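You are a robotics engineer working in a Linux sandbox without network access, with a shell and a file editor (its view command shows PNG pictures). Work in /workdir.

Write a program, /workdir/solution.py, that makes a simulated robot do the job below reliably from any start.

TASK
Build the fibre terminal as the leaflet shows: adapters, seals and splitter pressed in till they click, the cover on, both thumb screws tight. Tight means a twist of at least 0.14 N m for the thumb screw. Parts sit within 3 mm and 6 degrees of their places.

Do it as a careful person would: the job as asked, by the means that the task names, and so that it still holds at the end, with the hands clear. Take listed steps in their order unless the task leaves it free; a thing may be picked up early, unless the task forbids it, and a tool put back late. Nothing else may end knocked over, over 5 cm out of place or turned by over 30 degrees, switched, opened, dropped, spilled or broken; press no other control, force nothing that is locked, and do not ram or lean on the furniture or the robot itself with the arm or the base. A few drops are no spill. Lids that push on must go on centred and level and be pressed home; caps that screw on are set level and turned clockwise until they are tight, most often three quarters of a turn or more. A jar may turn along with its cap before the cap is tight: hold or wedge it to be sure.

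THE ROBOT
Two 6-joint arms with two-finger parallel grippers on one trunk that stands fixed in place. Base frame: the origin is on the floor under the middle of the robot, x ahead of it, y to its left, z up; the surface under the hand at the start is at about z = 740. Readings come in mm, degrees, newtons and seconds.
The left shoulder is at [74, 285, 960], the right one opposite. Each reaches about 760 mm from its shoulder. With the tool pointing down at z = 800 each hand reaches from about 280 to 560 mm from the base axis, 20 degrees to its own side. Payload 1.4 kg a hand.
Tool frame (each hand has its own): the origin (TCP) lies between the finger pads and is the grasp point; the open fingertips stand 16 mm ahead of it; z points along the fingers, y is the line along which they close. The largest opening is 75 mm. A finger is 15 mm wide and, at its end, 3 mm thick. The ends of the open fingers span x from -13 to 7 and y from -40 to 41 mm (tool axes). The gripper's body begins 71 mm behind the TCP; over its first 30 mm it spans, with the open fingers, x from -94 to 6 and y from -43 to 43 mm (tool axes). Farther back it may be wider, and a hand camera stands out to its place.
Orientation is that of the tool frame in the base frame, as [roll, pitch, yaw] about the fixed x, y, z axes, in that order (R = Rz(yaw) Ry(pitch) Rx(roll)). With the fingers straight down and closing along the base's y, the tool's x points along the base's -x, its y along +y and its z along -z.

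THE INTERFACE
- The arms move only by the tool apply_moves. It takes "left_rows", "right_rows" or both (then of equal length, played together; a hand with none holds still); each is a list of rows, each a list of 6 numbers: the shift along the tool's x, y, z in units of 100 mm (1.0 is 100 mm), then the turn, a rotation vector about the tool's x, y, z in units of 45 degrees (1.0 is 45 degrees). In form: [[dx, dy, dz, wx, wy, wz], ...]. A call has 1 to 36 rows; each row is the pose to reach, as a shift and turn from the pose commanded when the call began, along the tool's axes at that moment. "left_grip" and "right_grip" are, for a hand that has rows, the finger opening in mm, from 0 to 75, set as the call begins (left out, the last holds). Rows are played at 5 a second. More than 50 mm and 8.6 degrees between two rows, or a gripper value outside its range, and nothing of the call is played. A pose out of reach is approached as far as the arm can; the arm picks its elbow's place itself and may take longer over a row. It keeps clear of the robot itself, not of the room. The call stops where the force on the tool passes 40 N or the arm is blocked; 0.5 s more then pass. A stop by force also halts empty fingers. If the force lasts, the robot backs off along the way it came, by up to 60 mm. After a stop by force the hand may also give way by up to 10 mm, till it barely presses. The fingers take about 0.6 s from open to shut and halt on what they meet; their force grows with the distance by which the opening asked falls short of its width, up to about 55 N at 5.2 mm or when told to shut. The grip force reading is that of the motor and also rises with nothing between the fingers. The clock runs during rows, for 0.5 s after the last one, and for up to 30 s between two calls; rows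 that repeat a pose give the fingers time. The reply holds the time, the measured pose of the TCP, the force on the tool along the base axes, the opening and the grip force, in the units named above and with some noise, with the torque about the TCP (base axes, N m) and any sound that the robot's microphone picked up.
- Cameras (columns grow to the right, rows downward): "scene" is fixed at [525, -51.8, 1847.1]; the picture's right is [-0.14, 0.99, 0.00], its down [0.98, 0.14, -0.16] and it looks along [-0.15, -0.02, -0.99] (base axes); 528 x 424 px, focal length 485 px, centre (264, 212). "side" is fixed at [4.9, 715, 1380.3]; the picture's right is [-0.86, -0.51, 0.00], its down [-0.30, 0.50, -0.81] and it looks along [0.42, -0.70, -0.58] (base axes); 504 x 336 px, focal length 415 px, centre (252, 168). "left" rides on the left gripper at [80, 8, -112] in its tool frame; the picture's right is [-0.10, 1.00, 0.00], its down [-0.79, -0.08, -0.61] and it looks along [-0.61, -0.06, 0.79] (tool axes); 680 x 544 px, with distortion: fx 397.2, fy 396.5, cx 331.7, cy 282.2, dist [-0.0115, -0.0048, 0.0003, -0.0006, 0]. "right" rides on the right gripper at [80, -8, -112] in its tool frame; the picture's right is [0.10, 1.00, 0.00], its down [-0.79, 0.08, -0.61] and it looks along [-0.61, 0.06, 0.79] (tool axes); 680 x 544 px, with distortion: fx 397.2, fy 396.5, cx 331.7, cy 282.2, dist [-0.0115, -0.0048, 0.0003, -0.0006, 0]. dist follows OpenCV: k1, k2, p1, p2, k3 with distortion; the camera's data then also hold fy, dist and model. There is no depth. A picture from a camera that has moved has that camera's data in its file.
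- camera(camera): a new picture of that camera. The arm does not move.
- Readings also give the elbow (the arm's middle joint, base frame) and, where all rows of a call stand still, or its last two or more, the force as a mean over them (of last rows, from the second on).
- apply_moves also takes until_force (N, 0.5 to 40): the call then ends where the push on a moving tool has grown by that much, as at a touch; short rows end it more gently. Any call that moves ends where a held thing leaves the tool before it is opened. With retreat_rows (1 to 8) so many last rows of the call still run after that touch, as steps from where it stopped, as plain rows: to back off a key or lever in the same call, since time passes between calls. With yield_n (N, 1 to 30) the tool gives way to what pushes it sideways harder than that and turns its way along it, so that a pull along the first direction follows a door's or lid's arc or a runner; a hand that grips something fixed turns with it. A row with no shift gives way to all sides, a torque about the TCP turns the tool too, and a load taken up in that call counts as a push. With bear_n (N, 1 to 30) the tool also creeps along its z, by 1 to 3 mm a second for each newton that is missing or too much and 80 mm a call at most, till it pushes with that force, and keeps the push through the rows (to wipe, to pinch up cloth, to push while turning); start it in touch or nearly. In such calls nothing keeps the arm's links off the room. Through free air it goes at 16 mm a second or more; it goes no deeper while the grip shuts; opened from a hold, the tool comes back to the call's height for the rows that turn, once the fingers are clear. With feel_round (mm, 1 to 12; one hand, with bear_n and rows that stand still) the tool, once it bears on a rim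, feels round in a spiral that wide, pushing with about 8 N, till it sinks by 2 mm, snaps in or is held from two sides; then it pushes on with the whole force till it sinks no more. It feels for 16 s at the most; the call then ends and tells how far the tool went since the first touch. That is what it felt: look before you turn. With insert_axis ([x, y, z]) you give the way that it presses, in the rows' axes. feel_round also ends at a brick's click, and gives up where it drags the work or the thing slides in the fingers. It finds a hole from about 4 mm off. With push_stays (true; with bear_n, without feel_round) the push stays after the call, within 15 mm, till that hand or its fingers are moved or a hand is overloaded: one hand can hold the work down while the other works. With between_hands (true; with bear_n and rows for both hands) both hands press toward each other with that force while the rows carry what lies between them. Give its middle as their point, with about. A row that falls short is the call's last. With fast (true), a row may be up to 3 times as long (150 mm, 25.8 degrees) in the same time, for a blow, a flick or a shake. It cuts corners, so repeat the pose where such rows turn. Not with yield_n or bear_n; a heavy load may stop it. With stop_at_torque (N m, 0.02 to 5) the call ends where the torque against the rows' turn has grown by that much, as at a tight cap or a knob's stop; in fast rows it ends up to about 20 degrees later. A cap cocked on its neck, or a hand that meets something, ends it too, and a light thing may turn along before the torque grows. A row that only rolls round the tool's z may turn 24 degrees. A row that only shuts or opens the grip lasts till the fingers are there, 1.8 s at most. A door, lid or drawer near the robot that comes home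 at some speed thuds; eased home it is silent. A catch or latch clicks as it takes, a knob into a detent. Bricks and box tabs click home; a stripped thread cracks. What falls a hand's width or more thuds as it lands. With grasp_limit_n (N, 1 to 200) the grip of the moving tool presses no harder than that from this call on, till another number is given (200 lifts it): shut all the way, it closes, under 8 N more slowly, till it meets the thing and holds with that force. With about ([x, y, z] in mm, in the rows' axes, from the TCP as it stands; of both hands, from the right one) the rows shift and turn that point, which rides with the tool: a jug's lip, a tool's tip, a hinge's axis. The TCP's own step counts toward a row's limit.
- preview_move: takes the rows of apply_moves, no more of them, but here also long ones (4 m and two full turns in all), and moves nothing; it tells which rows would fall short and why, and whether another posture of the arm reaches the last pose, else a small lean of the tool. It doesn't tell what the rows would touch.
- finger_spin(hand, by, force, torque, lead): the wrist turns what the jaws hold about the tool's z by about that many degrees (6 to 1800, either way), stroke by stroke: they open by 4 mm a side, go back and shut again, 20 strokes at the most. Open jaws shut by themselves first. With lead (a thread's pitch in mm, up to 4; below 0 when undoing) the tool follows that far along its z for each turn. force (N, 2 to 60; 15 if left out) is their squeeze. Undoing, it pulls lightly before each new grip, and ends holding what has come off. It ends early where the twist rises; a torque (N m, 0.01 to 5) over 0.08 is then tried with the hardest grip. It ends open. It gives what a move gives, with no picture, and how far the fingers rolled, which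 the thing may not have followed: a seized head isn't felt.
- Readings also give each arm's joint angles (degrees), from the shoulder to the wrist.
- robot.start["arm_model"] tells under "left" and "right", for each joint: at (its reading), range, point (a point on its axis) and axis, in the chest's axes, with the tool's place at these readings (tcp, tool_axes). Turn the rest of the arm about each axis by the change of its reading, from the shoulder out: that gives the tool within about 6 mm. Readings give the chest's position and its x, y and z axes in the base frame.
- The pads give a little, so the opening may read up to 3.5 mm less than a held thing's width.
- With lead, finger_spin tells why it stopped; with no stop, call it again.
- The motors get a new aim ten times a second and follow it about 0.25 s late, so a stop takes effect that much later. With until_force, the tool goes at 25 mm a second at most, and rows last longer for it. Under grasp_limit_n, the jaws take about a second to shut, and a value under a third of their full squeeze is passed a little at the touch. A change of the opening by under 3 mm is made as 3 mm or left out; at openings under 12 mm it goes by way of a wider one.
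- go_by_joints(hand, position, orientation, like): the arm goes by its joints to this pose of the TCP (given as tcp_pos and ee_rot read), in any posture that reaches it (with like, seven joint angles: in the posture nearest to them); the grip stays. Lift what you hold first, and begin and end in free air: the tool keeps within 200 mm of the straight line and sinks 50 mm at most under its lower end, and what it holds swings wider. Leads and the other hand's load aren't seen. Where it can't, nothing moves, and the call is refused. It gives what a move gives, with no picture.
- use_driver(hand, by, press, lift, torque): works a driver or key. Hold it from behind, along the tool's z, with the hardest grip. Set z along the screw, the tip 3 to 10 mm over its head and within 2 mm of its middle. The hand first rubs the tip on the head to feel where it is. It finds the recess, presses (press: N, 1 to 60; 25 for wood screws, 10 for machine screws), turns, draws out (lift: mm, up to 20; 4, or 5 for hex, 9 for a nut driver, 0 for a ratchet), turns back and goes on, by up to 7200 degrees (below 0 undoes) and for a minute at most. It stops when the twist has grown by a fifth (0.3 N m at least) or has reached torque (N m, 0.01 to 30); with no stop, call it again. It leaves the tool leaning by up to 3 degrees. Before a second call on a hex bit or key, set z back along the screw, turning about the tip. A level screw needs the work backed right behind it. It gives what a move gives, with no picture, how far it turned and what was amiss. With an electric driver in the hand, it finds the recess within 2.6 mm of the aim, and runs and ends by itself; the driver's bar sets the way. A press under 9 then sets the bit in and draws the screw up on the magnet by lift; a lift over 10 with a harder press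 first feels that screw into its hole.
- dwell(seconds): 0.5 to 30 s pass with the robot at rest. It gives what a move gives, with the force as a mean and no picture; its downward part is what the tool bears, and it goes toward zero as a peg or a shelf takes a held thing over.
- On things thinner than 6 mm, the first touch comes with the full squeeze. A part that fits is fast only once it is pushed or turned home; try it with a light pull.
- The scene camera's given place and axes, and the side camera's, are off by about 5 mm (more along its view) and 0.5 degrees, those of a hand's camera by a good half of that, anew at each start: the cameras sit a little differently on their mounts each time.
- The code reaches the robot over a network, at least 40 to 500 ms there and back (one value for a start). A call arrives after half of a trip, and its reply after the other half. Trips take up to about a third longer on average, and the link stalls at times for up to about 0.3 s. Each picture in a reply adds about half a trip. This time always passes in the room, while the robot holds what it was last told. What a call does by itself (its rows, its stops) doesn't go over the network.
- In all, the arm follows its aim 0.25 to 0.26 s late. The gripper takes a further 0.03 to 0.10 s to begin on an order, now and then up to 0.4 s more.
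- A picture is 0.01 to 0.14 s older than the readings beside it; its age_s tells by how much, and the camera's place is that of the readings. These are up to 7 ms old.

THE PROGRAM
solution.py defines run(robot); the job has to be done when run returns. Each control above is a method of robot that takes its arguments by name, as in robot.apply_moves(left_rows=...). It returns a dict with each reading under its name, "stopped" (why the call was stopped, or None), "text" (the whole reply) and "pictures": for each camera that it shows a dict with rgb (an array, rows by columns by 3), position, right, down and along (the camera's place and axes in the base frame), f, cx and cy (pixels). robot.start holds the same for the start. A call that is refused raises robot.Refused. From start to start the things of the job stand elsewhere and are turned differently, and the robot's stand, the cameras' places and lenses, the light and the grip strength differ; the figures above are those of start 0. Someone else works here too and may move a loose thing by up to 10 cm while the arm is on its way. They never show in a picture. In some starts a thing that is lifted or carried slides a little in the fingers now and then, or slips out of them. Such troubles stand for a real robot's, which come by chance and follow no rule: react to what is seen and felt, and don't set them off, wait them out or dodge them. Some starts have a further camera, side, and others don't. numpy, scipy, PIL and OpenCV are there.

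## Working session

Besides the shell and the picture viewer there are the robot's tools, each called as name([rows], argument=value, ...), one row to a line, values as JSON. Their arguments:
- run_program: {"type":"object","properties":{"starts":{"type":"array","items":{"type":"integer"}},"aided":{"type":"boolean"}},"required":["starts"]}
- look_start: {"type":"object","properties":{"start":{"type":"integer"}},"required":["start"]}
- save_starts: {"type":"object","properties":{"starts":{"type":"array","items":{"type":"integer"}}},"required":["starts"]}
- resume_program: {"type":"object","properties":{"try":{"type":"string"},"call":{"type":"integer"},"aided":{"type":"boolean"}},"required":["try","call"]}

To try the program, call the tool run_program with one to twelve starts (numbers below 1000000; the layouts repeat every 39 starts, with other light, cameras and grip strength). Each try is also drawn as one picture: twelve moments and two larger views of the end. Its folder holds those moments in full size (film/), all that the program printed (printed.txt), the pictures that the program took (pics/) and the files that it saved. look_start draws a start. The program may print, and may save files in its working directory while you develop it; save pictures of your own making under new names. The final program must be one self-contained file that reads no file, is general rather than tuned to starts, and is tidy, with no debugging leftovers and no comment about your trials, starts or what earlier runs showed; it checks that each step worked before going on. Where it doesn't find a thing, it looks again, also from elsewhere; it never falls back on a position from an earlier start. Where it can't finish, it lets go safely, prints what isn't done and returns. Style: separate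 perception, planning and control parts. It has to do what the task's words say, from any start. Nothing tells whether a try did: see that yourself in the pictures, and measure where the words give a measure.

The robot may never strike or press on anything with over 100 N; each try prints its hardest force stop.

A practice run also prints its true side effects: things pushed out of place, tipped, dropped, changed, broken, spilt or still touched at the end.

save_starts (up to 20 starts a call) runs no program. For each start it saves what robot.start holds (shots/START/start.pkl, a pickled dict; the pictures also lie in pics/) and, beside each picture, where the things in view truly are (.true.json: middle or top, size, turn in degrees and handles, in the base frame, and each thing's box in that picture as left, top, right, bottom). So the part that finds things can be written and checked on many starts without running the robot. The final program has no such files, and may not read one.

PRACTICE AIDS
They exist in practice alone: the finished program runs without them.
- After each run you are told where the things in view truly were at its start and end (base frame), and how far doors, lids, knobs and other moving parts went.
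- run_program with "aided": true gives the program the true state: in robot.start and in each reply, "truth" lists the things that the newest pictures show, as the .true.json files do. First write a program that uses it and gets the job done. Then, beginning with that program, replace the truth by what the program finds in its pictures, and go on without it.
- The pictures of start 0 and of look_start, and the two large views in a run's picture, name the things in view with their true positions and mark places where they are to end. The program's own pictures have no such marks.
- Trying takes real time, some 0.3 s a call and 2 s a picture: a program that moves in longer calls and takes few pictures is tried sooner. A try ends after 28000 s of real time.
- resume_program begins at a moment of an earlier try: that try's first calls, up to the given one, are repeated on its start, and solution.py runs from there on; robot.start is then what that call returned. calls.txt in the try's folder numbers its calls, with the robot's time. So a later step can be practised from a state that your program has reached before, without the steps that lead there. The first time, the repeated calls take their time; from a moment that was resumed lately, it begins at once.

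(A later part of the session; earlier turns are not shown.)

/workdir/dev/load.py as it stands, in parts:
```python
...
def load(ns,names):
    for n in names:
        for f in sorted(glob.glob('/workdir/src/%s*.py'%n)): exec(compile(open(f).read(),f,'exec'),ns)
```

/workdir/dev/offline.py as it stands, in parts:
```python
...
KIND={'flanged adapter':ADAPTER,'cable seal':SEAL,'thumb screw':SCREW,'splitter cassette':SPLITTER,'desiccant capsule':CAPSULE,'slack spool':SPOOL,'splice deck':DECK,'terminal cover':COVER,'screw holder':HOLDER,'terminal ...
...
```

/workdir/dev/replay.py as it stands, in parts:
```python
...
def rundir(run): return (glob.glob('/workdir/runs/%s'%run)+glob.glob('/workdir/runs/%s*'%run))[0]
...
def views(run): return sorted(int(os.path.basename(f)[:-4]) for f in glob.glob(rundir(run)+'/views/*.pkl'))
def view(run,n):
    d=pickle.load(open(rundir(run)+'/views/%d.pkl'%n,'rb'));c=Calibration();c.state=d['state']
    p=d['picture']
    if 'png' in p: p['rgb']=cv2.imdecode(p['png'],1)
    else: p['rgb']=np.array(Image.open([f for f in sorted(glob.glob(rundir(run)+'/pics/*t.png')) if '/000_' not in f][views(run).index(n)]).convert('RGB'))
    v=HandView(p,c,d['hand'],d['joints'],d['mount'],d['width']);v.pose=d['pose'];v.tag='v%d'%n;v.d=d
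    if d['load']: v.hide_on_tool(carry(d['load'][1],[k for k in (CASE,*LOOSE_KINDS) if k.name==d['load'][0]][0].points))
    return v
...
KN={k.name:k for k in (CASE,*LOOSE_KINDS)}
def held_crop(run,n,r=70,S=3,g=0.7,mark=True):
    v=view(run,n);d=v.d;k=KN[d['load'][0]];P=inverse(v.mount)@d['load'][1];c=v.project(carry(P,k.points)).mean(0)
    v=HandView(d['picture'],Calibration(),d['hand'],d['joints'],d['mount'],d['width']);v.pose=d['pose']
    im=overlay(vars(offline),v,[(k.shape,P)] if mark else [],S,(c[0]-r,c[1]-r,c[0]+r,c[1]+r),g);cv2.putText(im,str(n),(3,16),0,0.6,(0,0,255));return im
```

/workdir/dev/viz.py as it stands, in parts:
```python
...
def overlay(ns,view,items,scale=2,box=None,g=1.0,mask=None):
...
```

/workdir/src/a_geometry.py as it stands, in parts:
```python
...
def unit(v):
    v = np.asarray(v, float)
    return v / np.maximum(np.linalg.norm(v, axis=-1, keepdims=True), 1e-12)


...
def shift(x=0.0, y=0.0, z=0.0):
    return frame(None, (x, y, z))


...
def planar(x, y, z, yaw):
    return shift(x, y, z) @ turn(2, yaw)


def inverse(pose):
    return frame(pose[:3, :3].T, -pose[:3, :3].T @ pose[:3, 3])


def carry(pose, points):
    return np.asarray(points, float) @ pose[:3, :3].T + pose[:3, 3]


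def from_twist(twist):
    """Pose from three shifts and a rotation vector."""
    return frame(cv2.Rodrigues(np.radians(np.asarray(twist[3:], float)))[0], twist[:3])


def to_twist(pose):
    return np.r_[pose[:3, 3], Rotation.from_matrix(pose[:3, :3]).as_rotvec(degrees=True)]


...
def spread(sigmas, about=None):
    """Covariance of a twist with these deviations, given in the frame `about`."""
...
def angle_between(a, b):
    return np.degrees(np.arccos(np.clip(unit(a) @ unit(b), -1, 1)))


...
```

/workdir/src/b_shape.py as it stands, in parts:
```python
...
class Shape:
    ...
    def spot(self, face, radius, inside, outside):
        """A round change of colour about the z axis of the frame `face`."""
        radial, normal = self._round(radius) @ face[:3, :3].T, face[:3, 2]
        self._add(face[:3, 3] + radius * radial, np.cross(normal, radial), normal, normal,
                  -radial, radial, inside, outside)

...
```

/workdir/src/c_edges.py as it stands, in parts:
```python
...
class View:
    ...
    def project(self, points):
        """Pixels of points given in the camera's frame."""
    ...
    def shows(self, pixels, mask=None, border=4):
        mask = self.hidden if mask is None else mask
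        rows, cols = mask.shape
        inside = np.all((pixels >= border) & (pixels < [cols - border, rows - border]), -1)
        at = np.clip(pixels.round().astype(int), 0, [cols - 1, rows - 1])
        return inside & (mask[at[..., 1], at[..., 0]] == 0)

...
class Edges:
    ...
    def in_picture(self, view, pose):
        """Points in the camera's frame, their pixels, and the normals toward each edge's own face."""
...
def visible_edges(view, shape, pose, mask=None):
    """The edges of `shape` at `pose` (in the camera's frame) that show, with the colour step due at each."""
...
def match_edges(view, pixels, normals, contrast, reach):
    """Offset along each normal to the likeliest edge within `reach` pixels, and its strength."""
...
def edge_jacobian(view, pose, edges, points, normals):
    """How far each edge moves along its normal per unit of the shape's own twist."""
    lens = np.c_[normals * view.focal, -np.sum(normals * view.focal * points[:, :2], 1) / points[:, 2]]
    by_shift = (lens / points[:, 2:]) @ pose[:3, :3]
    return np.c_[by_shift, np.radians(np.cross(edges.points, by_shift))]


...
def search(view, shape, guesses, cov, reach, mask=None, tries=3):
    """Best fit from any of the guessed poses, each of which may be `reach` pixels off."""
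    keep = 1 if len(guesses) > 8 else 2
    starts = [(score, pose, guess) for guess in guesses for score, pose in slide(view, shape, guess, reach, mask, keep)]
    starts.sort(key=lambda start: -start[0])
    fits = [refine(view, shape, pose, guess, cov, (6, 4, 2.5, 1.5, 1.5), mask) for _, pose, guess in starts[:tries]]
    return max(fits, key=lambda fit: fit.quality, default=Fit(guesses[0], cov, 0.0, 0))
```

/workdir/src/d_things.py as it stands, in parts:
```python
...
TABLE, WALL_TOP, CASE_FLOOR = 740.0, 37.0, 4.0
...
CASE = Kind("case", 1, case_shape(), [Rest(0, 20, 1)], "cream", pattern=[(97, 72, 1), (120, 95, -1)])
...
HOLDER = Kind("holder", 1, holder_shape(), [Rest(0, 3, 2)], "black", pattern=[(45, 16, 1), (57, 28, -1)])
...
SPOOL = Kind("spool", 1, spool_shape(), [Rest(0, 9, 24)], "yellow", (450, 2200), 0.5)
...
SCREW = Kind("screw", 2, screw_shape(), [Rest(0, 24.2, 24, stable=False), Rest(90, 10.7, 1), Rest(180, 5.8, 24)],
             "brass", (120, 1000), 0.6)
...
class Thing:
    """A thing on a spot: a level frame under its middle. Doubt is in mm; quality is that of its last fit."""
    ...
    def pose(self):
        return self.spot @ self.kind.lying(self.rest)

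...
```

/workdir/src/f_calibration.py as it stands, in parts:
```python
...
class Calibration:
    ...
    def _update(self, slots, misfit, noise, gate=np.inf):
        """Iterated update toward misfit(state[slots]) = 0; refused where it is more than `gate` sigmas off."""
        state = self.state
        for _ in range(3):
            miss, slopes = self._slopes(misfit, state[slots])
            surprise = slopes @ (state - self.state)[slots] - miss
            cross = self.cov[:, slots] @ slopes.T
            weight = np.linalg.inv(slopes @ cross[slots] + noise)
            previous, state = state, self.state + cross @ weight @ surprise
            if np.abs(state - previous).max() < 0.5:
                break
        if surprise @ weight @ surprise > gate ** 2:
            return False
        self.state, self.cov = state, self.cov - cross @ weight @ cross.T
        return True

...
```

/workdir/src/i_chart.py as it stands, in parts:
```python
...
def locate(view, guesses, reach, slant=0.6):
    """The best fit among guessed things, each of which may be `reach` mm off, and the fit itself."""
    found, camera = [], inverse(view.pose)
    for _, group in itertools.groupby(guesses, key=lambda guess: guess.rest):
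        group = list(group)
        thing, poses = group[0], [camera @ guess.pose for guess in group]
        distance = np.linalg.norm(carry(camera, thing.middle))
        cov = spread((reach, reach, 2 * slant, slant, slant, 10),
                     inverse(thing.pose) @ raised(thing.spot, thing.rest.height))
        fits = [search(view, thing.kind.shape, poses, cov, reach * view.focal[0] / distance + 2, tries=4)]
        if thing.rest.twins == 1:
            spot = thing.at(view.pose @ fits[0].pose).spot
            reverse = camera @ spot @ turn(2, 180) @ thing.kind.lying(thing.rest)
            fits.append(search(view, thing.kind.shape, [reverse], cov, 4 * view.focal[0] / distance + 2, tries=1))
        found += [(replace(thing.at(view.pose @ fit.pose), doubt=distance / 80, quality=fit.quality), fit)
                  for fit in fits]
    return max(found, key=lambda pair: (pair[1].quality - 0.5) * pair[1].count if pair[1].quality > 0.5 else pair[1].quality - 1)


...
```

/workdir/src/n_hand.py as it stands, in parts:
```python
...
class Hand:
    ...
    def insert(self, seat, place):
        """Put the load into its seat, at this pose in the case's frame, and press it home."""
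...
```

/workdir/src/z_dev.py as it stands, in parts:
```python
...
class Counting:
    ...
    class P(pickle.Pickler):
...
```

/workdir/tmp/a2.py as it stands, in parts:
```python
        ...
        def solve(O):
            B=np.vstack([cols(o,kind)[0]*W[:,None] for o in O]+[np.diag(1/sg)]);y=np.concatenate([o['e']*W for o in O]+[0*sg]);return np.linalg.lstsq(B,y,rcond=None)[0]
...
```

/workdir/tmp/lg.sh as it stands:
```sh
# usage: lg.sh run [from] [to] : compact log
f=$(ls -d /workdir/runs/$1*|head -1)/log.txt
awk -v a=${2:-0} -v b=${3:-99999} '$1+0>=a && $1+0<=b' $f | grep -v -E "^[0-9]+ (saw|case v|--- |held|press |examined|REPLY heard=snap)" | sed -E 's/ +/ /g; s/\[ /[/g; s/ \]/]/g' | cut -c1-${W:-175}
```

```bash
cd /workdir; cat > tmp/s3.py <<'E'
import sys; sys.path.insert(0,'/workdir/dev')
from replay import *
run=sys.argv[1];a,b=int(sys.argv[2]),int(sys.argv[3])
MID={'screw':15,'seal':8.22,'adapter':4.65,'spool':9,'capsule':9,'splitter':7.75,'deck':6,'cover':17.5}
for n in views(run):
    if not a<=n<=b: continue
    d=pickle.load(open(rundir(run)+'/views/%d.pkl'%n,'rb'))
    if not d['load'] or d['load'][0]=='case': continue
    k=KN[d['load'][0]];ts=d['truth']
    tool=d['pose']@inverse(d['mount']);P=tool@d['load'][1]
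    mine=carry(inverse(d['case'])@P,(0,0,MID[k.name]))
    cs=[t for t in ts if t['name']=='terminal case'];cv=[t for t in ts if t['name']=='terminal cover']
    c=[t for t in ts if KIND.get(t['name']) is k];
    if not cs or not c: print(n,'no truth',[t['name'] for t in ts]);continue
    C=planar(*cs[0]['centre'][:2],TABLE,cs[0]['yaw'])
    t=min(c,key=lambda t:np.linalg.norm(t['centre']-P[:3,3]))
    true=carry(inverse(C),np.array(t['centre']))
    sight=(inverse(d['case'])[:3,:3]@unit(P[:3,3]-d['pose'][:3,3]))
    print(n,k.name,'mine',mine,'true-mine',true-mine,'tilt',t['tilt'],round(angle_between(P[:3,2],Z),1),'foot',t['foot_top_z'],'sight',sight, [ (x['centre'],x['foot_top_z']) for x in cv if k is SCREW][:0])
E
python tmp/s3.py 031_start0 568 690; python tmp/s3.py 031_start0 270 350; python - <<'E'
import pickle
d=pickle.load(open('/workdir/runs/031_start0/views/680.pkl','rb'))
for t in d['truth']: print(t)
E
```

```text
568 screw mine [228.51 -37.25  59.31] true-mine [-0.51 -0.75 -2.31] tilt 90 89.7 foot [787.0, 808.0] sight [-0.22 -0.06 -0.97] []
570 screw mine [-66.59  -3.27  91.98] true-mine [-0.41 -0.73  0.02] tilt 0 0.8 foot [817.0, 847.0] sight [-0.53  0.82 -0.23] []
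574 screw mine [-68.05  -0.37  62.02] true-mine [ 3.05  1.37 -0.02] tilt 1 0.1 foot [787.0, 817.0] sight [-0.53  0.82 -0.22] []
590 screw mine [-68.31  -0.96  67.21] true-mine [ 1.31 -0.04 -0.21] tilt 1 0.6 foot [792.0, 823.0] sight [-0.53  0.82 -0.21] []
595 screw mine [-69.13   0.24  62.79] true-mine [ 2.13 -0.24  1.21] tilt 1 0.1 foot [789.0, 819.0] sight [-0.53  0.82 -0.22] []
603 screw mine [-69.07   0.04  62.52] true-mine [ 3.07 -1.04  0.48] tilt 1 0.2 foot [787.0, 818.0] sight [-0.52  0.82 -0.21] []
611 screw mine [-64.11   1.78  60.06] true-mine [ 2.11 -0.78 -0.06] tilt 0 0.3 foot [785.0, 815.0] sight [-0.53  0.82 -0.22] []
627 screw mine [-70.2   -3.5   64.75] true-mine [ 2.2  -0.5   0.25] tilt 1 0.4 foot [789.0, 820.0] sight [-0.53  0.82 -0.21] []
635 screw mine [-66.81   2.42  62.21] true-mine [1.81 0.58 1.79] tilt 1 0.1 foot [789.0, 819.0] sight [-0.53  0.82 -0.22] []
643 screw mine [-65.72  -0.14  63.36] true-mine [ 1.72 -0.86  0.64] tilt 0 0.2 foot [789.0, 819.0] sight [-0.53  0.82 -0.22] []
649 screw mine [-71.85  -0.09  62.49] true-mine [0.85 0.09 0.51] tilt 1 0.3 foot [788.0, 818.0] sight [-0.53  0.82 -0.21] []
674 screw mine [-162.87  -32.64   56.37] true-mine [ 3.87 -3.36  0.63] tilt 90 89.7 foot [787.0, 808.0] sight [-0.72  0.65 -0.26] []
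676 screw mine [68.22 -2.55 95.47] true-mine [ 0.78 -1.45  2.53] tilt 1 0.8 foot [822.0, 853.0] sight [-0.26 -0.04 -0.97] []
680 screw mine [68.4   0.25 61.4 ] true-mine [ 1.6  -0.25  2.6 ] tilt 1 0.1 foot [789.0, 819.0] sight [-0.27 -0.03 -0.96] []
272 seal mine [150.1   41.03  57.18] true-mine [-0.1   0.97 -1.18] tilt 0 0.2 foot [787.0, 804.0] sight [-0.05  0.51 -0.86] []
274 seal mine [61.37 70.23 85.71] true-mine [-1.37 -1.23 -0.71] tilt 1 0.1 foot [816.0, 833.0] sight [-0.51 -0.04 -0.86] []
278 seal mine [60.25 67.5  46.87] true-mine [ 1.75  0.5  -0.87] tilt 0 0.1 foot [778.0, 794.0] sight [-0.51 -0.04 -0.86] []
292 seal mine [55.69 68.81 48.31] true-mine [ 0.31  0.19 -0.31] tilt 0 0.7 foot [780.0, 796.0] sight [-0.52 -0.04 -0.85] []
320 seal mine [432.73   0.94  60.8 ] true-mine [-4.73  1.06 -4.8 ] tilt 91 90.0 foot [790.0, 803.0] sight [-0.05  0.14 -0.99] []
322 seal mine [124.12 -58.26  60.07] true-mine [-1.12 -0.74 -1.07] tilt 17 17.6 foot [789.0, 808.0] sight [-0.86 -0.28 -0.42] []
341 seal mine [130.96 -59.7   57.71] true-mine [-0.96  0.7  -1.71] tilt 0 0.2 foot [788.0, 805.0] sight [ 0.08 -0.52 -0.85] []
343 seal mine [-60.49  71.22  88.25] true-mine [-1.51 -1.22 -1.25] tilt 1 0.1 foot [818.0, 835.0] sight [ 0.52 -0.04 -0.85] []
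347 seal mine [-59.74  67.4   48.57] true-mine [-0.26 -0.4  -1.57] tilt 1 0.1 foot [779.0, 796.0] sight [ 0.52 -0.04 -0.86] []
{'name': 'terminal case', 'centre': [379.0, 11.0, 758.0], 'size': [190.0, 140.0, 37.0], 'yaw': -90.0, 'tilt': 0, 'foot_top_z': [740.0, 777.0]}
{'name': 'slack spool', 'centre': [365.0, 34.0, 753.0], 'size': [43.0, 43.0, 18.0], 'yaw': -47.0, 'tilt': 0, 'foot_top_z': [744.0, 762.0]}
{'name': 'desiccant capsule', 'centre': [365.0, -23.0, 753.0], 'size': [20.0, 20.0, 18.0], 'yaw': 179.0, 'tilt': 0, 'foot_top_z': [744.0, 762.0]}
{'name': 'splice deck', 'centre': [378.0, 10.0, 769.0], 'size': [164.0, 52.0, 12.0], 'yaw': 90.0, 'tilt': 0, 'foot_top_z': [763.0, 775.0]}
{'name': 'terminal cover', 'centre': [379.0, 11.0, 787.0], 'size': [190.0, 140.0, 35.0], 'yaw': 90.0, 'tilt': 0, 'foot_top_z': [770.0, 805.0], 'handles': [[379.0, 11.0, 795.0]]}
{'name': 'flanged adapter', 'centre': [314.0, 28.0, 772.0], 'size': [22.0, 27.0, 10.0], 'yaw': -90.0, 'tilt': 0, 'foot_top_z': [767.0, 777.0]}
{'name': 'flanged adapter', 'centre': [314.0, -8.0, 772.0], 'size': [22.0, 27.0, 10.0], 'yaw': 90.0, 'tilt': 0, 'foot_top_z': [767.0, 777.0]}
{'name': 'flanged adapter', 'centre': [314.0, -44.0, 772.0], 'size': [22.0, 27.0, 10.0], 'yaw': 90.0, 'tilt': 0, 'foot_top_z': [767.0, 776.0]}
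{'name': 'flanged adapter', 'centre': [314.0, 64.0, 772.0], 'size': [22.0, 27.0, 10.0], 'yaw': 91.0, 'tilt': 0, 'foot_top_z': [767.0, 776.0]}
{'name': 'cable seal', 'centre': [447.0, 71.0, 768.0], 'size': [22.0, 13.0, 16.0], 'yaw': -89.0, 'tilt': 0, 'foot_top_z': [760.0, 777.0]}
{'name': 'cable seal', 'centre': [448.0, -49.0, 768.0], 'size': [22.0, 13.0, 16.0], 'yaw': -90.0, 'tilt': 0, 'foot_top_z': [760.0, 777.0]}
{'name': 'splitter cassette', 'centre': [415.0, 11.0, 752.0], 'size': [70.0, 22.0, 16.0], 'yaw': -90.0, 'tilt': 0, 'foot_top_z': [744.0, 760.0]}
{'name': 'thumb screw', 'centre': [378.0, 79.0, 788.0], 'size': [22.0, 21.0, 30.0], 'yaw': 121.0, 'tilt': 0, 'foot_top_z': [773.0, 803.0]}
{'name': 'thumb screw', 'centre': [379.0, -59.0, 804.0], 'size': [22.0, 21.0, 30.0], 'yaw': -164.0, 'tilt': 1, 'foot_top_z': [789.0, 819.0]}
{'name': 'screw holder', 'centre': [280.0, -40.0, 749.0], 'size': [90.0, 32.0, 19.0], 'yaw': -90.0, 'tilt': 0, 'foot_top_z': [740.0, 759.0]}
{'name': 'leaflet', 'centre': [747.0, -7.0, 873.0], 'size': [420.0, 193.0, 265.0], 'yaw': -86.0, 'tilt': 0, 'foot_top_z': [740.0, 1005.0]}
```

```bash
cd /workdir; cat > tmp/s4.py <<'E'
import sys; sys.path.insert(0,'/workdir/dev')
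from replay import *
ims=[held_crop('031_start0',n,r=62,S=5,g=0.8,mark=m) for m in (False,True) for n in (574,680)]
cv2.imwrite('/workdir/tmp/a.png',np.vstack([np.hstack(ims[:2]),np.hstack(ims[2:])]))
E
python tmp/s4.py
```

```text
(no output)
```

View /workdir/tmp/a.png

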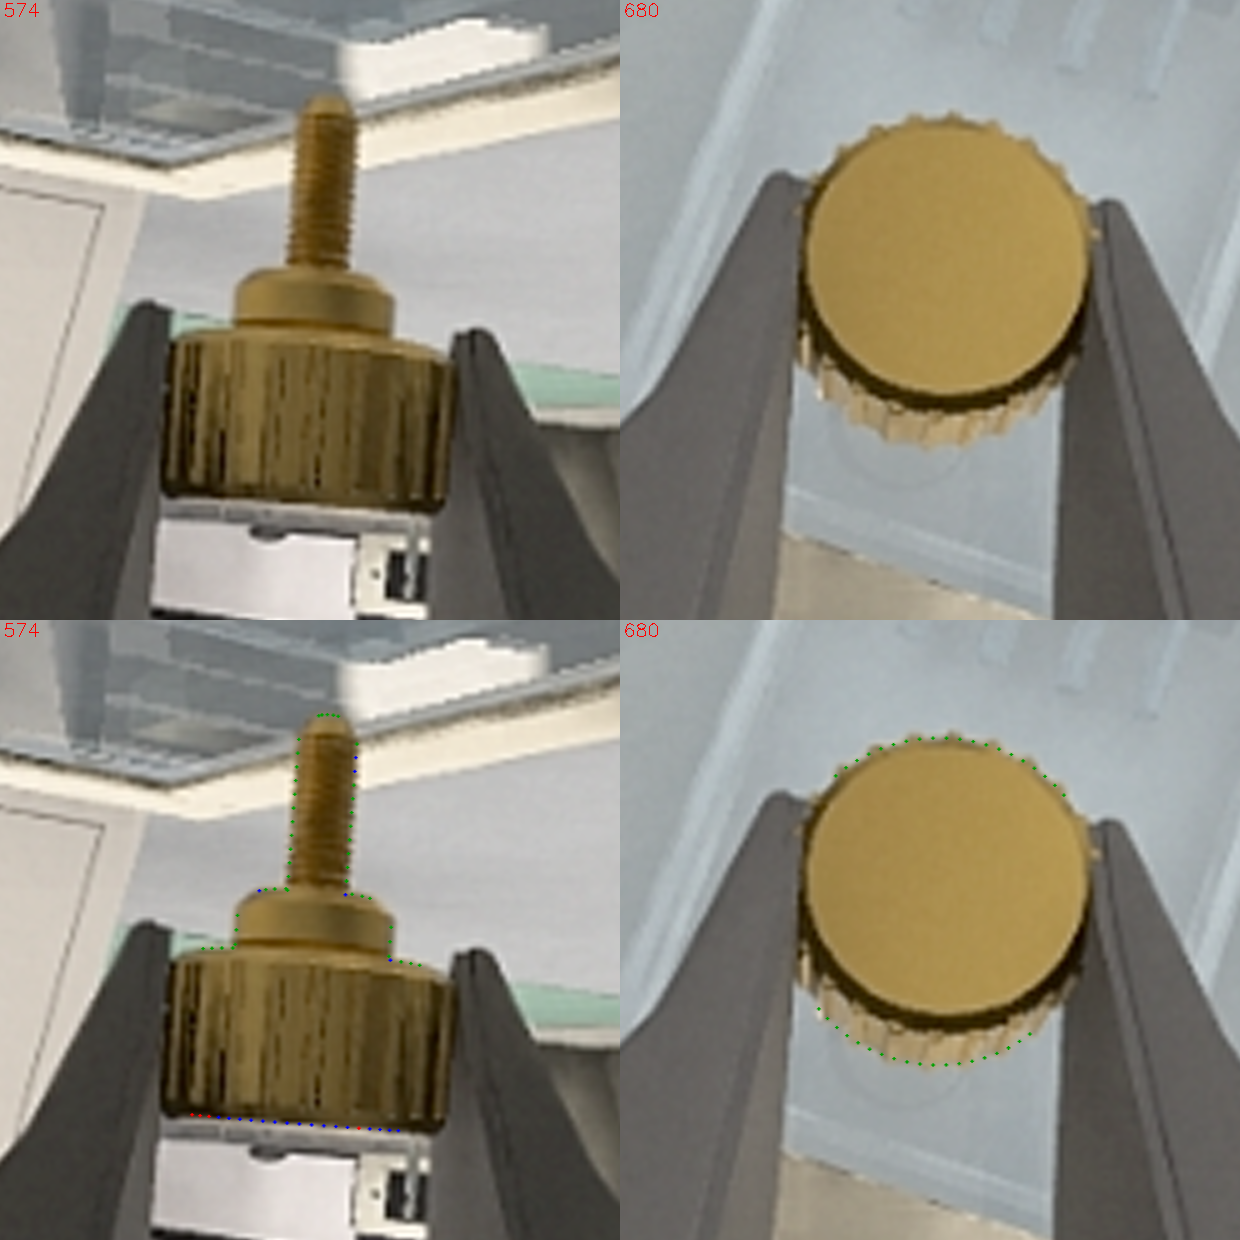

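```bash
cd /workdir; W=165 bash tmp/lg.sh 031_start0 361 553; grep -E "spool" runs/031_start0/log.txt | sed -E 's/ +/ /g' | cut -c1-130 | head; echo; awk '$1+0>=245 && $1+0<=280' runs/031_start18/log.txt | grep -v -E "^[0-9]+ (--- |case v)" | sed -E 's/ +/ /g; s/\[ /[/g; s/ \]/]/g' | cut -c1-170
```

```text
361 in seat seal q=0.89 n=120 off=[0.15 -0.37 -0.14 -1.22 2.05 0.24] top=0.39
361 HOP capsule right cost=0.0 at=[273.1 -110.99 749.54] rolls=[0 0] tilt=0.0 askew=False goal=0 to=[365.44 -16.13]
370 gripped capsule width=19.0 due=20 off=[-1.22 -0.81 -1.34 -0.09 0.5 0.32]
391 tap nudge=[0. 0. 0.] miss=[-0.61 -0.06] before=[-0.54 -0.58 -1.02] after=[-0.53 -0.64 -2.11]
396 tap nudge=[0. 0.45 0.] miss=[-0.08 -0.19] before=[-0.14 0.76 0.99] after=[-0.06 -0.15 -2.87]
400 pressed offset=[0.56 -0.57 -0.2] clicks=0
403 in seat capsule q=0.71 n=106 off=[0.33 0.32 -0.74 -0.8 -0.04 -0.] top=-0.6
403 HOP spool right cost=0.39 at=[582.75 -321.82 749.37] rolls=[0 0] tilt=0.0 askew=False goal=0 to=[365.36 43.16]
408 not as planned
410 HOP spool right cost=0.37 at=[582.46 -322.89 749.16] rolls=[0 0] tilt=0.0 askew=False goal=0 to=[365.67 42.58]
415 not as planned
417 HOP spool right cost=0.35 at=[583.22 -322.02 749.32] rolls=[0 0] tilt=0.0 askew=False goal=0 to=[365.52 42.7]
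424 gripped spool width=42.2 due=43 off=[-1.29 -0.22 -2.4 -0.02 0.47 -0.01]
445 tap nudge=[0. 0. 0.] miss=[-1.2 -0.09] before=[-1.46 -0.1 -0.57] after=[-1.59 -0.48 -5.13]
448 pressed offset=[-0.09 -0.58 0.94] clicks=0
451 in seat spool q=0.98 n=138 off=[-0.33 0.06 0.29 -0.13 -0.21 -0.] top=0.38
451 HOP splitter right cost=1.3 at=[444.49 -201.33 749.08] rolls=[0 0] tilt=0.0 askew=False goal=0 to=[414.73 18.4]
459 gripped splitter width=21.0 due=22 off=[-0.27 -0.08 -0.5 0.04 0.14 -0.04]
474 tap nudge=[2. 0. 0.] miss=[-0.42 -0.11] before=[0.68 0.82 -2.67] after=[0.7 1.15 -4.05]
482 pressed offset=[0. 0.11 -0.3] clicks=1
485 in seat splitter q=0.93 n=153 off=[0.23 -0.06 0.3 -0.24 -0.21 0.12] top=0.47
485 HOP deck left cost=0.85 at=[280.91 281.03 750.28] rolls=[0 0] tilt=0.0 askew=False goal=0 to=[378.67 18.59]
497 gripped deck width=51.4 due=52 off=[1.11 -0.62 0.34 -0.23 0.04 0.05]
507 tap nudge=[0. 0. 0.] miss=[0.29 0.04] before=[-0.44 -0.69 -2.26] after=[-0.81 -0.99 -6.33]
510 pressed offset=[-0.83 -1.03 0.24] clicks=0
513 in seat deck q=0.89 n=226 off=[0.26 -0.6 -0.09 0.27 0.44 0.07] top=0.66
513 HOP cover left cost=0.0 at=[505.87 259.45 753.08] rolls=[0 0] tilt=0.0 askew=False goal=0 to=[378.75 19.45]
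521 gripped cover width=13.6 due=14 off=[-0.55 -0.69 0.31 -0.29 -0.16 -0.28]
546 tap nudge=[0. 0. 0.] miss=[-0.31 -0.07] before=[-0.18 0.06 0.41] after=[-0.31 -0.23 -4.11]
550 pressed offset=[-0.22 0.55 0.76] clicks=0
553 in seat cover q=0.89 n=215 off=[0.33 0.2 1.13 0.22 0.04 -0.05] top=1.46
553 HOP screw right cost=0.06 at=[344.26 -216.64 751.69] rolls=[90 0] tilt=-37.0 askew=False goal=0 to=[379.96 85.48]
39 saw spool 0 at=[ 583. -322.04 749.85] yaw=-2.46 q=0.94 d=4.77 old=None
168 saw spool 0 at=[ 582.75 -321.82 749.37] yaw=-4.18 q=0.9 d=3.2 old=[-0.25 0.23 -0.48]
403 HOP spool right cost=0.39 at=[ 582.75 -321.82 749.37] rolls=[0 0] tilt=0.0 askew=False goal=0 to=[365.36 43.16]
405 examined spool 0 at=[ 581.66 -322.45 749.63] yaw=1.61 q=0.67 moved=[-1.09 -0.63 0.27]
407 examined spool 0 at=[ 581.97 -322.36 750.07] yaw=1.54 q=0.48 moved=[0.31 0.09 0.43]
410 saw spool 0 at=[ 582.46 -322.89 749.16] yaw=3.84 q=0.93 d=4.89 old=None
410 HOP spool right cost=0.37 at=[ 582.46 -322.89 749.16] rolls=[0 0] tilt=0.0 askew=False goal=0 to=[365.67 42.58]
412 examined spool 0 at=[ 581.64 -324.03 749.44] yaw=9.87 q=0.59 moved=[-0.81 -1.14 0.28]
414 examined spool 0 at=[ 581.91 -324.46 749.81] yaw=7.42 q=0.19 moved=[ 0.27 -0.43 0.37]
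417 saw spool 0 at=[ 583.22 -322.02 749.32] yaw=-4.98 q=0.91 d=4.94 old=None

250 press force=4 off=[-0.23 0.33 1.7] read=[2.7 -5.9 4.5] heard=None
251 press force=8 off=[-1.14 0.22 -0.12] read=[0.5 -1.3 9.5] heard=None
252 press force=12 off=[-2.06 0.58 -1.3] read=[3.7 -6.1 11.2] heard=None
253 REPLY heard=snap stopped=None
253 press force=16 off=[-2.68 1.2 -4.56] read=[-0.5 -1.1 14.2] heard=snap
257 in seat adapter q=0.71 n=154 off=[0.42 -0.19 0.23 0.17 -2.18 0.67] top=0.65
257 HOP seal right cost=3.61 at=[250.89 -236.55 747.49] rolls=[90 0] tilt=-27.0 askew=False goal=None to=[410. -270.]
261 examined seal 0 at=[254.63 -248.78 749.08] yaw=-145.02 q=0.39 moved=[3.74 -12.23 1.59]
261 not as planned
261 HOP seal right cost=4.74 at=[544.22 -63.76 746.28] rolls=[90 0] tilt=35.0 askew=False goal=None to=[410. -270.]
263 examined seal 90 at=[543.44 -65.65 746.45] yaw=-118.5 q=0.92 moved=[-0.78 -1.89 0.17]
266 examined seal 90 at=[544.5 -65.46 746.61] yaw=-118.24 q=0.56 moved=[1.06 0.2 0.16]
269 gripped seal width=21.1 due=21.8 off=[0.65 0.25 0.41 0.13 -0.26 -0.27]
271 held seal v271 q=0.88 off=[0.93 0. -0.42 0.25 1.65 -0.42] seen=[1.84 -0.1 -1.56 0.3 2.45 -0.59]
273 held seal v273 q=0.86 off=[0.93 0. -0.42 0.25 1.65 -0.42] seen=[0.75 0.18 -0.22 0.49 0.96 -0.68]
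273 saw spool 0 at=[392.38 -195.38 749.31] yaw=2.75 q=0.96 d=2.62 old=[2.21 -1.97 0.2]
273 saw splitter 0 at=[496.86 -210.2 748.89] yaw=61.52 q=0.95 d=2.86 old=[1.9 -1.42 0.88]
273 saw screw 90 at=[319.96 -159.93 754.33] yaw=164.06 q=0.9 d=2.94 old=[2.41 -1.42 2.93]
273 saw holder 0 at=[307.47 -148.98 742.08] yaw=69.7 q=0.69 d=3.18 old=[1.93 -1.73 -1.25]
278 examined seal 0 at=[408.04 -273.19 748.85] yaw=165.01 q=0.88 moved=[-1.96 -3.19 0.65]
278 HOP seal right cost=0.23 at=[408.04 -273.19 748.85] rolls=[0 0] tilt=0.0 askew=False goal=1 to=[493.16 -94.89]
280 examined seal 0 at=[407.4 -271.38 749.01] yaw=165.4 q=0.94 moved=[-0.64 1.8 0.16]
```

```bash
cd /workdir; cat > tmp/s5.py <<'E'
import sys; sys.path.insert(0,'/workdir/dev')
from replay import *
ims=[]
for n,at in ((407,(581.97,-322.36)),(414,(581.91,-324.46))):
    v=view('031_start0',n);th=Thing(SPOOL,SPOOL.rests[0],shift(*at,TABLE));new,f=locate(v,[th],2);print(f.quality,f.count)
    c=v.project(carry(f.pose,SPOOL.points)).mean(0);r=100
    ims.append(overlay(vars(offline),v,[(SPOOL.shape,f.pose)],3,(c[0]-r,c[1]-r,c[0]+r,c[1]+r),0.8))
cv2.imwrite('/workdir/tmp/a.png',np.hstack([i[:590,:590] for i in ims]))
E
python tmp/s5.py
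```

```text
0.4190773190746925 139
0.2164049353073904 139
```

View /workdir/tmp/a.png

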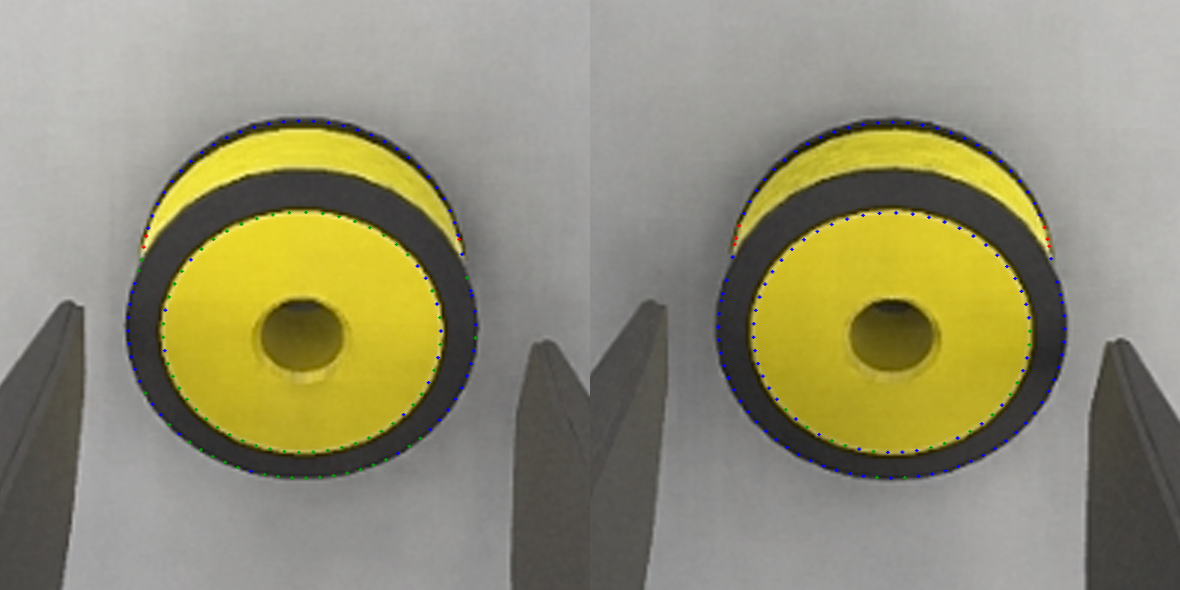

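```bash
cd /workdir; cat > tmp/s6.py <<'E'
import sys; sys.path.insert(0,'/workdir/dev')
from replay import *
for n,at in ((405,(581.97,-322.36)),(407,(581.97,-322.36)),(414,(581.91,-324.46))):
    v=view('031_start0',n);th=Thing(SPOOL,SPOOL.rests[0],shift(*at,TABLE))
    for slant in (0.6,1.2,3):
        new,f=locate(v,[th],4,slant);print(n,slant,round(f.quality,2),new.middle,(v.pose@f.pose)[:3,2]*57.3,np.sqrt(np.diag(f.cov)))
E
python tmp/s6.py
```

```text
405 0.6 0.66 [ 581.61 -322.34  749.4 ] [-0.07  0.32 57.3 ] [0.2  0.53 1.09 0.44 0.46 3.93]
405 1.2 0.92 [ 581.75 -322.69  750.15] [-0.21  0.56 57.3 ] [0.28 0.76 1.63 0.42 0.46 6.4 ]
405 3 0.98 [ 581.89 -323.11  751.06] [-0.24  0.59 57.3 ] [0.12 0.17 0.28 0.38 0.43 9.98]
407 0.6 0.41 [ 581.86 -322.11  749.65] [-0.05  0.11 57.3 ] [0.25 0.61 1.06 0.46 0.47 4.33]
407 1.2 0.96 [ 582.21 -323.22  751.57] [-0.23  0.47 57.3 ] [0.1  0.15 0.22 0.31 0.36 9.98]
407 3 0.97 [ 582.22 -323.24  751.6 ] [-0.25  0.51 57.3 ] [0.1  0.15 0.21 0.32 0.37 9.99]
414 0.6 0.35 [ 581.91 -324.52  749.7 ] [-0.05  0.14 57.3 ] [0.25 0.59 1.04 0.48 0.49 4.94]
414 1.2 0.76 [ 582.05 -324.14  750.37] [-0.22  0.14 57.3 ] [0.38 0.87 1.65 0.45 0.5  5.78]
414 3 0.97 [ 582.3  -323.46  751.62] [-0.17  0.28 57.3 ] [0.1  0.15 0.22 0.33 0.36 9.99]
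```

```bash
cd /workdir; cat > tmp/s6.py <<'E'
import sys; sys.path.insert(0,'/workdir/dev')
from replay import *
v=view('031_start0',407);th=Thing(SPOOL,SPOOL.rests[0],shift(581.97,-322.36,TABLE));shape=SPOOL.shape
prior=pose=inverse(v.pose)@th.pose;cov=spread((4,4,1.2,.6,.6,10),shift(z=9));belief=np.linalg.inv(cov)
for reach in (6,4,2.5,1.5):
    edges=visible_edges(v,shape,pose);_,pixels,normals=edges.in_picture(v,pose)
    offsets,strength=match_edges(v,pixels,normals,edges.contrast,reach);found=pixels+offsets[:,None]*normals;noise=0.35*np.sqrt(max(len(pixels)/25,1))
    for _ in range(4):
        points=carry(pose,edges.points);miss=np.sum((found-v.project(points))*normals,1)
        weight=strength**2/(1+(miss/(0.35*reach))**2)/noise**2;jac=edge_jacobian(v,pose,edges,points,normals)
        info=jac.T@(jac*weight[:,None])+belief;pull=jac.T@(weight*miss)-belief@to_twist(inverse(prior)@pose);step=np.linalg.solve(info,pull)
        pose=pose@from_twist(step);print(reach,step,to_twist(inverse(prior)@pose),np.sqrt(np.diag(np.linalg.inv(info))),round(np.median(np.abs(miss)),2),round(weight.sum()))
E
python tmp/s6.py
```

```text
6 [ 0.24 -0.85  2.44 -0.4  -0.17 -0.04] [ 0.24 -0.85  2.44 -0.4  -0.17 -0.04] [0.09 0.14 0.23 0.3  0.32 9.99] 1.11 148
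6 [ 0.   -0.03  0.04 -0.03  0.    0.35] [ 0.24 -0.87  2.47 -0.43 -0.16  0.3 ] [0.08 0.13 0.2  0.28 0.3  9.74] 0.09 188
6 [-0.01  0.01 -0.02 -0.01  0.01 -1.86] [ 0.24 -0.87  2.45 -0.44 -0.16 -1.56] [0.09 0.15 0.22 0.28 0.3  9.68] 0.08 188
6 [-0.06  0.22 -0.4  -0.02 -0.04  8.07] [ 0.18 -0.64  2.05 -0.47 -0.17  6.52] [0.11 0.3  0.53 0.28 0.3  8.58] 0.09 188
4 [ 0.02 -0.23  0.4   0.06  0.09 -6.57] [ 0.23 -0.87  2.46 -0.4  -0.1  -0.05] [0.08 0.14 0.2  0.28 0.31 9.99] 0.18 182
4 [-0.23  0.72 -1.3  -0.08 -0.02  8.56] [ 0.   -0.16  1.16 -0.49 -0.09  8.51] [0.19 0.56 1.   0.29 0.31 4.03] 0.34 175
4 [  0.02  -0.19   0.35   0.05   0.06 -13.32] [ 0.05 -0.34  1.51 -0.42 -0.09 -4.81] [0.1  0.38 0.64 0.3  0.32 8.27] 0.55 160
4 [-0.17  0.4  -0.68  0.1   0.04  9.05] [-0.09  0.07  0.83 -0.32 -0.02  4.24] [0.26 0.6  1.09 0.36 0.37 2.54] 1.32 100
2.5 [ 0.23 -0.88  1.54  0.02 -0.06 -4.26] [ 0.2  -0.79  2.37 -0.3  -0.09 -0.02] [ 0.1   0.18  0.25  0.32  0.36 10.  ] 0.61 122
2.5 [-0.16  0.56 -1.05 -0.15 -0.08  9.48] [ 0.04 -0.23  1.31 -0.46 -0.14  9.46] [0.17 0.5  0.9  0.29 0.32 5.64] 0.18 174
2.5 [ -0.07   0.41  -0.68   0.02   0.05 -11.69] [-0.09  0.16  0.63 -0.43 -0.14 -2.23] [0.13 0.58 0.98 0.34 0.36 4.97] 0.66 117
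2.5 [ 0.04 -0.08  0.21  0.15  0.01  9.29] [-0.05  0.08  0.83 -0.29 -0.1   7.05] [0.23 0.59 1.04 0.38 0.4  4.26] 0.99 80
1.5 [ 0.12 -0.79  1.38  0.05  0.1  -7.04] [ 0.16 -0.69  2.21 -0.24 -0.01  0.01] [ 0.12  0.23  0.32  0.37  0.41 10.  ] 0.59 82
1.5 [-0.22  0.71 -1.33 -0.17 -0.06  8.97] [-0.06  0.02  0.89 -0.41 -0.05  8.98] [0.21 0.59 1.04 0.34 0.38 3.94] 0.44 108
1.5 [  0.01  -0.22   0.41   0.11   0.08 -14.18] [-0.01 -0.19  1.3  -0.31 -0.01 -5.19] [0.13 0.41 0.66 0.38 0.41 8.48] 0.61 78
1.5 [-0.24  0.57 -0.93  0.26  0.06  9.31] [-0.2   0.39  0.36 -0.04  0.06  4.12] [0.3  0.64 1.14 0.51 0.51 2.62] 1.48 22
```

```bash
cd /workdir; python - <<'E'
import re
p='src/i_chart.py';s=open(p).read()
s=s.replace("cov = spread((reach, reach, 2 * slant, slant, slant, 10),","cov = spread((reach, reach, 2 * slant, slant, slant, 10 if thing.rest.twins <= 2 else 0.1),")
open(p,'w').write(s)
p='src/f_calibration.py';s=open(p).read()
s=s.replace("        self.state, self.cov = state, self.cov - cross @ weight @ cross.T\n","        cov = self.cov - cross @ weight @ cross.T\n        self.state, self.cov = state, (cov + cov.T) / 2\n")
open(p,'w').write(s)
E
cat > tmp/s7.py <<'E'
import sys; sys.path.insert(0,'/workdir/dev')
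from replay import *
import collections
res=collections.defaultdict(list)
for run in sys.argv[1:]:
    log=open(rundir(run)+'/log.txt').read();good={int(m[0]) for m in re.findall(r'case v(\d+) quality=([\d.]+) n=(\d+)',log) if int(m[2])>250} if (re:=__import__('re')) else 0
    seen=set()
    for n in views(run)[14:]:
        if n not in good: continue
        d=pickle.load(open(rundir(run)+'/views/%d.pkl'%n,'rb'));ts=d['truth'] or [];cs=[t for t in ts if t['name']=='terminal case']
        if not cs or d['load']: continue
        v=None
        for t in ts:
            k=KIND.get(t['name'])
            if k in (None,CASE,HOLDER) or t['foot_top_z'][0]>741: continue
            dist=np.linalg.norm(d['pose'][:3,3]-t['centre']);key=(tuple(np.round(d['pose'][:3,3]/15)),tuple(t['centre']))
            if dist>(330 if k.pattern else 240) or key in seen: continue
            seen.add(key)
            if v is None:
                v=view(run,n);f=search(v,CASE.shape,[inverse(v.pose)@d['case']],spread((3,3,3,1,1,1)),8)
                C=planar(*cs[0]['centre'][:2],TABLE,cs[0]['yaw']);v.pose=C@inverse(f.pose)
            rest=k.rests[1 if t['tilt'] else 0]
            new,f=locate(v,[Thing(k,rest,planar(*t['centre'][:2],TABLE,t['yaw']+y)) for y in ((0,90,180,270) if k is SCREW else (0,))],8,4)
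            px=v.project(carry(f.pose,k.points))
            if f.quality<0.75 or v.shows(px).mean()<0.95: continue
            s=unit(new.middle-v.pose[:3,3]);e=(new.spot[2,3]-TABLE)/s[2]
            res[k.name,rest.roll].append((100*e/dist,dist,s[2],int(run.split('t')[-1])))
for k,r in res.items():
    r=np.array(r);print(k,len(r),'depth err %% median %.2f mad %.2f'%(np.median(r[:,0]),1.48*np.median(np.abs(r[:,0]-np.median(r[:,0])))),{int(s):round(np.median(r[r[:,3]==s,0]),1) for s in set(r[:,3])})
E
time python tmp/s7.py 031_start0 031_start1 031_start12 031_start18 030_start0 030_start1 030_start12 030_start18
```

```text
('screw', 90) 5 depth err % median -0.83 mad 0.91 {0: np.float64(-0.8), 18: np.float64(-1.7), 12: np.float64(0.7)}
('seal', 90) 5 depth err % median -0.72 mad 0.58 {0: np.float64(-1.1), 1: np.float64(0.3)}
('adapter', 0) 3 depth err % median -0.85 mad 0.23 {0: np.float64(-0.9)}
('seal', 0) 16 depth err % median -0.46 mad 1.48 {0: np.float64(-0.9), 1: np.float64(0.4), 18: np.float64(-1.5), 12: np.float64(0.5)}
('splitter', 0) 1 depth err % median -1.16 mad 0.00 {0: np.float64(-1.2)}
('capsule', 0) 1 depth err % median -0.03 mad 0.00 {0: np.float64(-0.0)}
real	0m8.281s
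user	0m8.197s
sys	0m0.236s
```

```bash
cd /workdir; python - <<'E'
import re,glob,collections
R=collections.defaultdict(list)
for f in sorted(glob.glob('runs/031*/log.txt')):
    kind=None;tap=None
    for l in open(f):
        if ' HOP ' in l: kind=l.split()[2]
        if ' tap ' in l: tap=re.search(r'after=\[(.*?)\]',l)[1].split()[2];R[kind,'tap'].append(float(tap))
        if 'press force=4 ' in l: R[kind,'at4'].append((float(tap),float(re.search(r'off=\[(.*?)\]',l)[1].split()[2])))
        if 'press force' in l and 'snap' in l: R[kind,'snap'].append(int(re.search(r'force=(\d+)',l)[1]))
for k,v in R.items(): print(k,v)
E
```

```text
('adapter', 'tap') [-0.17, -3.02, -3.06, -0.22, -3.57, -3.67, -4.48, -2.98, -2.26, -2.4, -2.83, -2.57, -3.45, -4.0, -3.4, -0.11, -4.75, 0.62, -4.05, -1.47, -2.14, -4.72]
('adapter', 'at4') [(-3.02, 6.02), (-3.06, 5.57), (-3.57, 5.94), (-3.67, 5.63), (-4.48, 4.76), (-2.98, 4.93), (-2.26, 5.23), (-2.4, 4.94), (-2.83, 5.72), (-2.57, 6.0), (-3.45, 5.28), (-4.0, 5.56), (-3.4, 4.97), (-4.75, 4.71), (-4.05, 5.13), (-4.72, 3.95), (-4.72, 1.7)]
('adapter', 'snap') [16, 20, 16, 16, 16, 16, 16, 16, 16, 16, 16, 16, 20, 16, 16, 16]
('seal', 'tap') [-0.49, -2.76, -4.61, -0.9, -1.76, -2.61, -1.33, -1.56, -1.52, -1.46, -1.58, -2.73, -1.53, -1.72, -3.49, -1.62, -0.44, -0.46, -0.9, -0.69, -0.4, -0.97, -0.11, -6.06, -1.51, -1.34, -1.74, -1.21, -1.7, -1.87, -1.58, -1.81, -0.52]
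('seal', 'at4') [(-2.76, 0.84), (-4.61, 1.13), (-2.61, 1.88), (-2.73, 12.58), (-3.49, -1.1), (-6.06, 0.36)]
('seal', 'snap') [16, 16, 16, 16, 12]
('capsule', 'tap') [-2.11, -2.87]
('capsule', 'at4') [(-2.87, -0.69)]
('spool', 'tap') [-5.13]
('spool', 'at4') [(-5.13, -0.55)]
('splitter', 'tap') [-4.05]
('splitter', 'at4') [(-4.05, 0.17)]
('splitter', 'snap') [16]
('deck', 'tap') [-6.33]
('deck', 'at4') [(-6.33, 0.15)]
('cover', 'tap') [-4.11]
('cover', 'at4') [(-4.11, 0.62)]
('screw', 'tap') [-2.64, -2.23, -2.29, -2.58, -2.76, -2.95, -2.7, -2.29, -6.81, -4.46]
('screw', 'at4') [(-6.81, -1.56), (-4.46, 3.64)]
```

```bash
cd /workdir; grep -B7 -A6 -h "TROUBLE the .* arm stopped" runs/031*/log.txt | grep -v -E "^[0-9]+ (--- |case v|saw)" | sed -E 's/ +/ /g; s/\[ /[/g; s/ \]/]/g' | cut -c1-190 | head -30; grep -h "TROUBLE" runs/031*/log.txt | cut -c1-150; grep -h -A9 "after=.*-2.73" runs/031*/log.txt | sed -E 's/ +/ /g' | cut -c1-200
```

```text
289 press force=8 off=[0.45 -0.32 11.73] read=[-3.1 0.8 10.7] heard=None
290 press force=12 off=[0.2 -0.25 11.25] read=[-0.7 0.3 15.6] heard=None
291 press force=16 off=[0.07 -0.21 10.55] read=[0.3 0.6 19.4] heard=None
292 press force=20 off=[-0.29 -0.09 9.02] read=[-1.1 -0.7 22.1] heard=None
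293 press force=24 off=[-2.31 0.7 7.02] read=[-1.9 1.2 25.8] heard=None
294 press force=28 off=[-4.28 1.47 1.91] read=[-0.6 -0.6 28.3] heard=None
295 REPLY heard=None stopped=stopped in row 4 (left hand): the arm was blocked; the commanded pose is now the measured one
295 TROUBLE the left arm stopped short: stopped in row 4 (left hand): the arm was blocked; the commanded pose is now the measured one
299 held seal v299 q=0.84 off=[-2.18 -0.18 0.53 -0.69 2.57 0.32] seen=[-2.01 -0.21 0.69 0.12 1.8 0.54]
304 examined seal 180 at=[439.28 180.26 747.15] yaw=0.27 q=0.92 moved=[-0.72 0.26 -1.05]
690 TROUBLE the screw does not show in its seat
295 TROUBLE the left arm stopped short: stopped in row 4 (left hand): the arm was blocked; the commanded pose is now the measured one
546 TROUBLE the seal does not enter its seat
286 tap nudge=[0.63 0.81 0. ] miss=[-0.4 0.16] before=[-0.08 -0.26 3.36] after=[ 1.66 3.8 -2.73]
288 press force=4 off=[ 0.22 -0.35 12.58] read=[-3.2 1.4 7.5] heard=None
289 press force=8 off=[ 0.45 -0.32 11.73] read=[-3.1 0.8 10.7] heard=None
290 press force=12 off=[ 0.2 -0.25 11.25] read=[-0.7 0.3 15.6] heard=None
291 press force=16 off=[ 0.07 -0.21 10.55] read=[ 0.3 0.6 19.4] heard=None
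292 press force=20 off=[-0.29 -0.09 9.02] read=[-1.1 -0.7 22.1] heard=None
293 press force=24 off=[-2.31 0.7 7.02] read=[-1.9 1.2 25.8] heard=None
294 press force=28 off=[-4.28 1.47 1.91] read=[-0.6 -0.6 28.3] heard=None
295 REPLY heard=None stopped=stopped in row 4 (left hand): the arm was blocked; the commanded pose is now the measured one
295 TROUBLE the left arm stopped short: stopped in row 4 (left hand): the arm was blocked; the commanded pose is now the measured one
```

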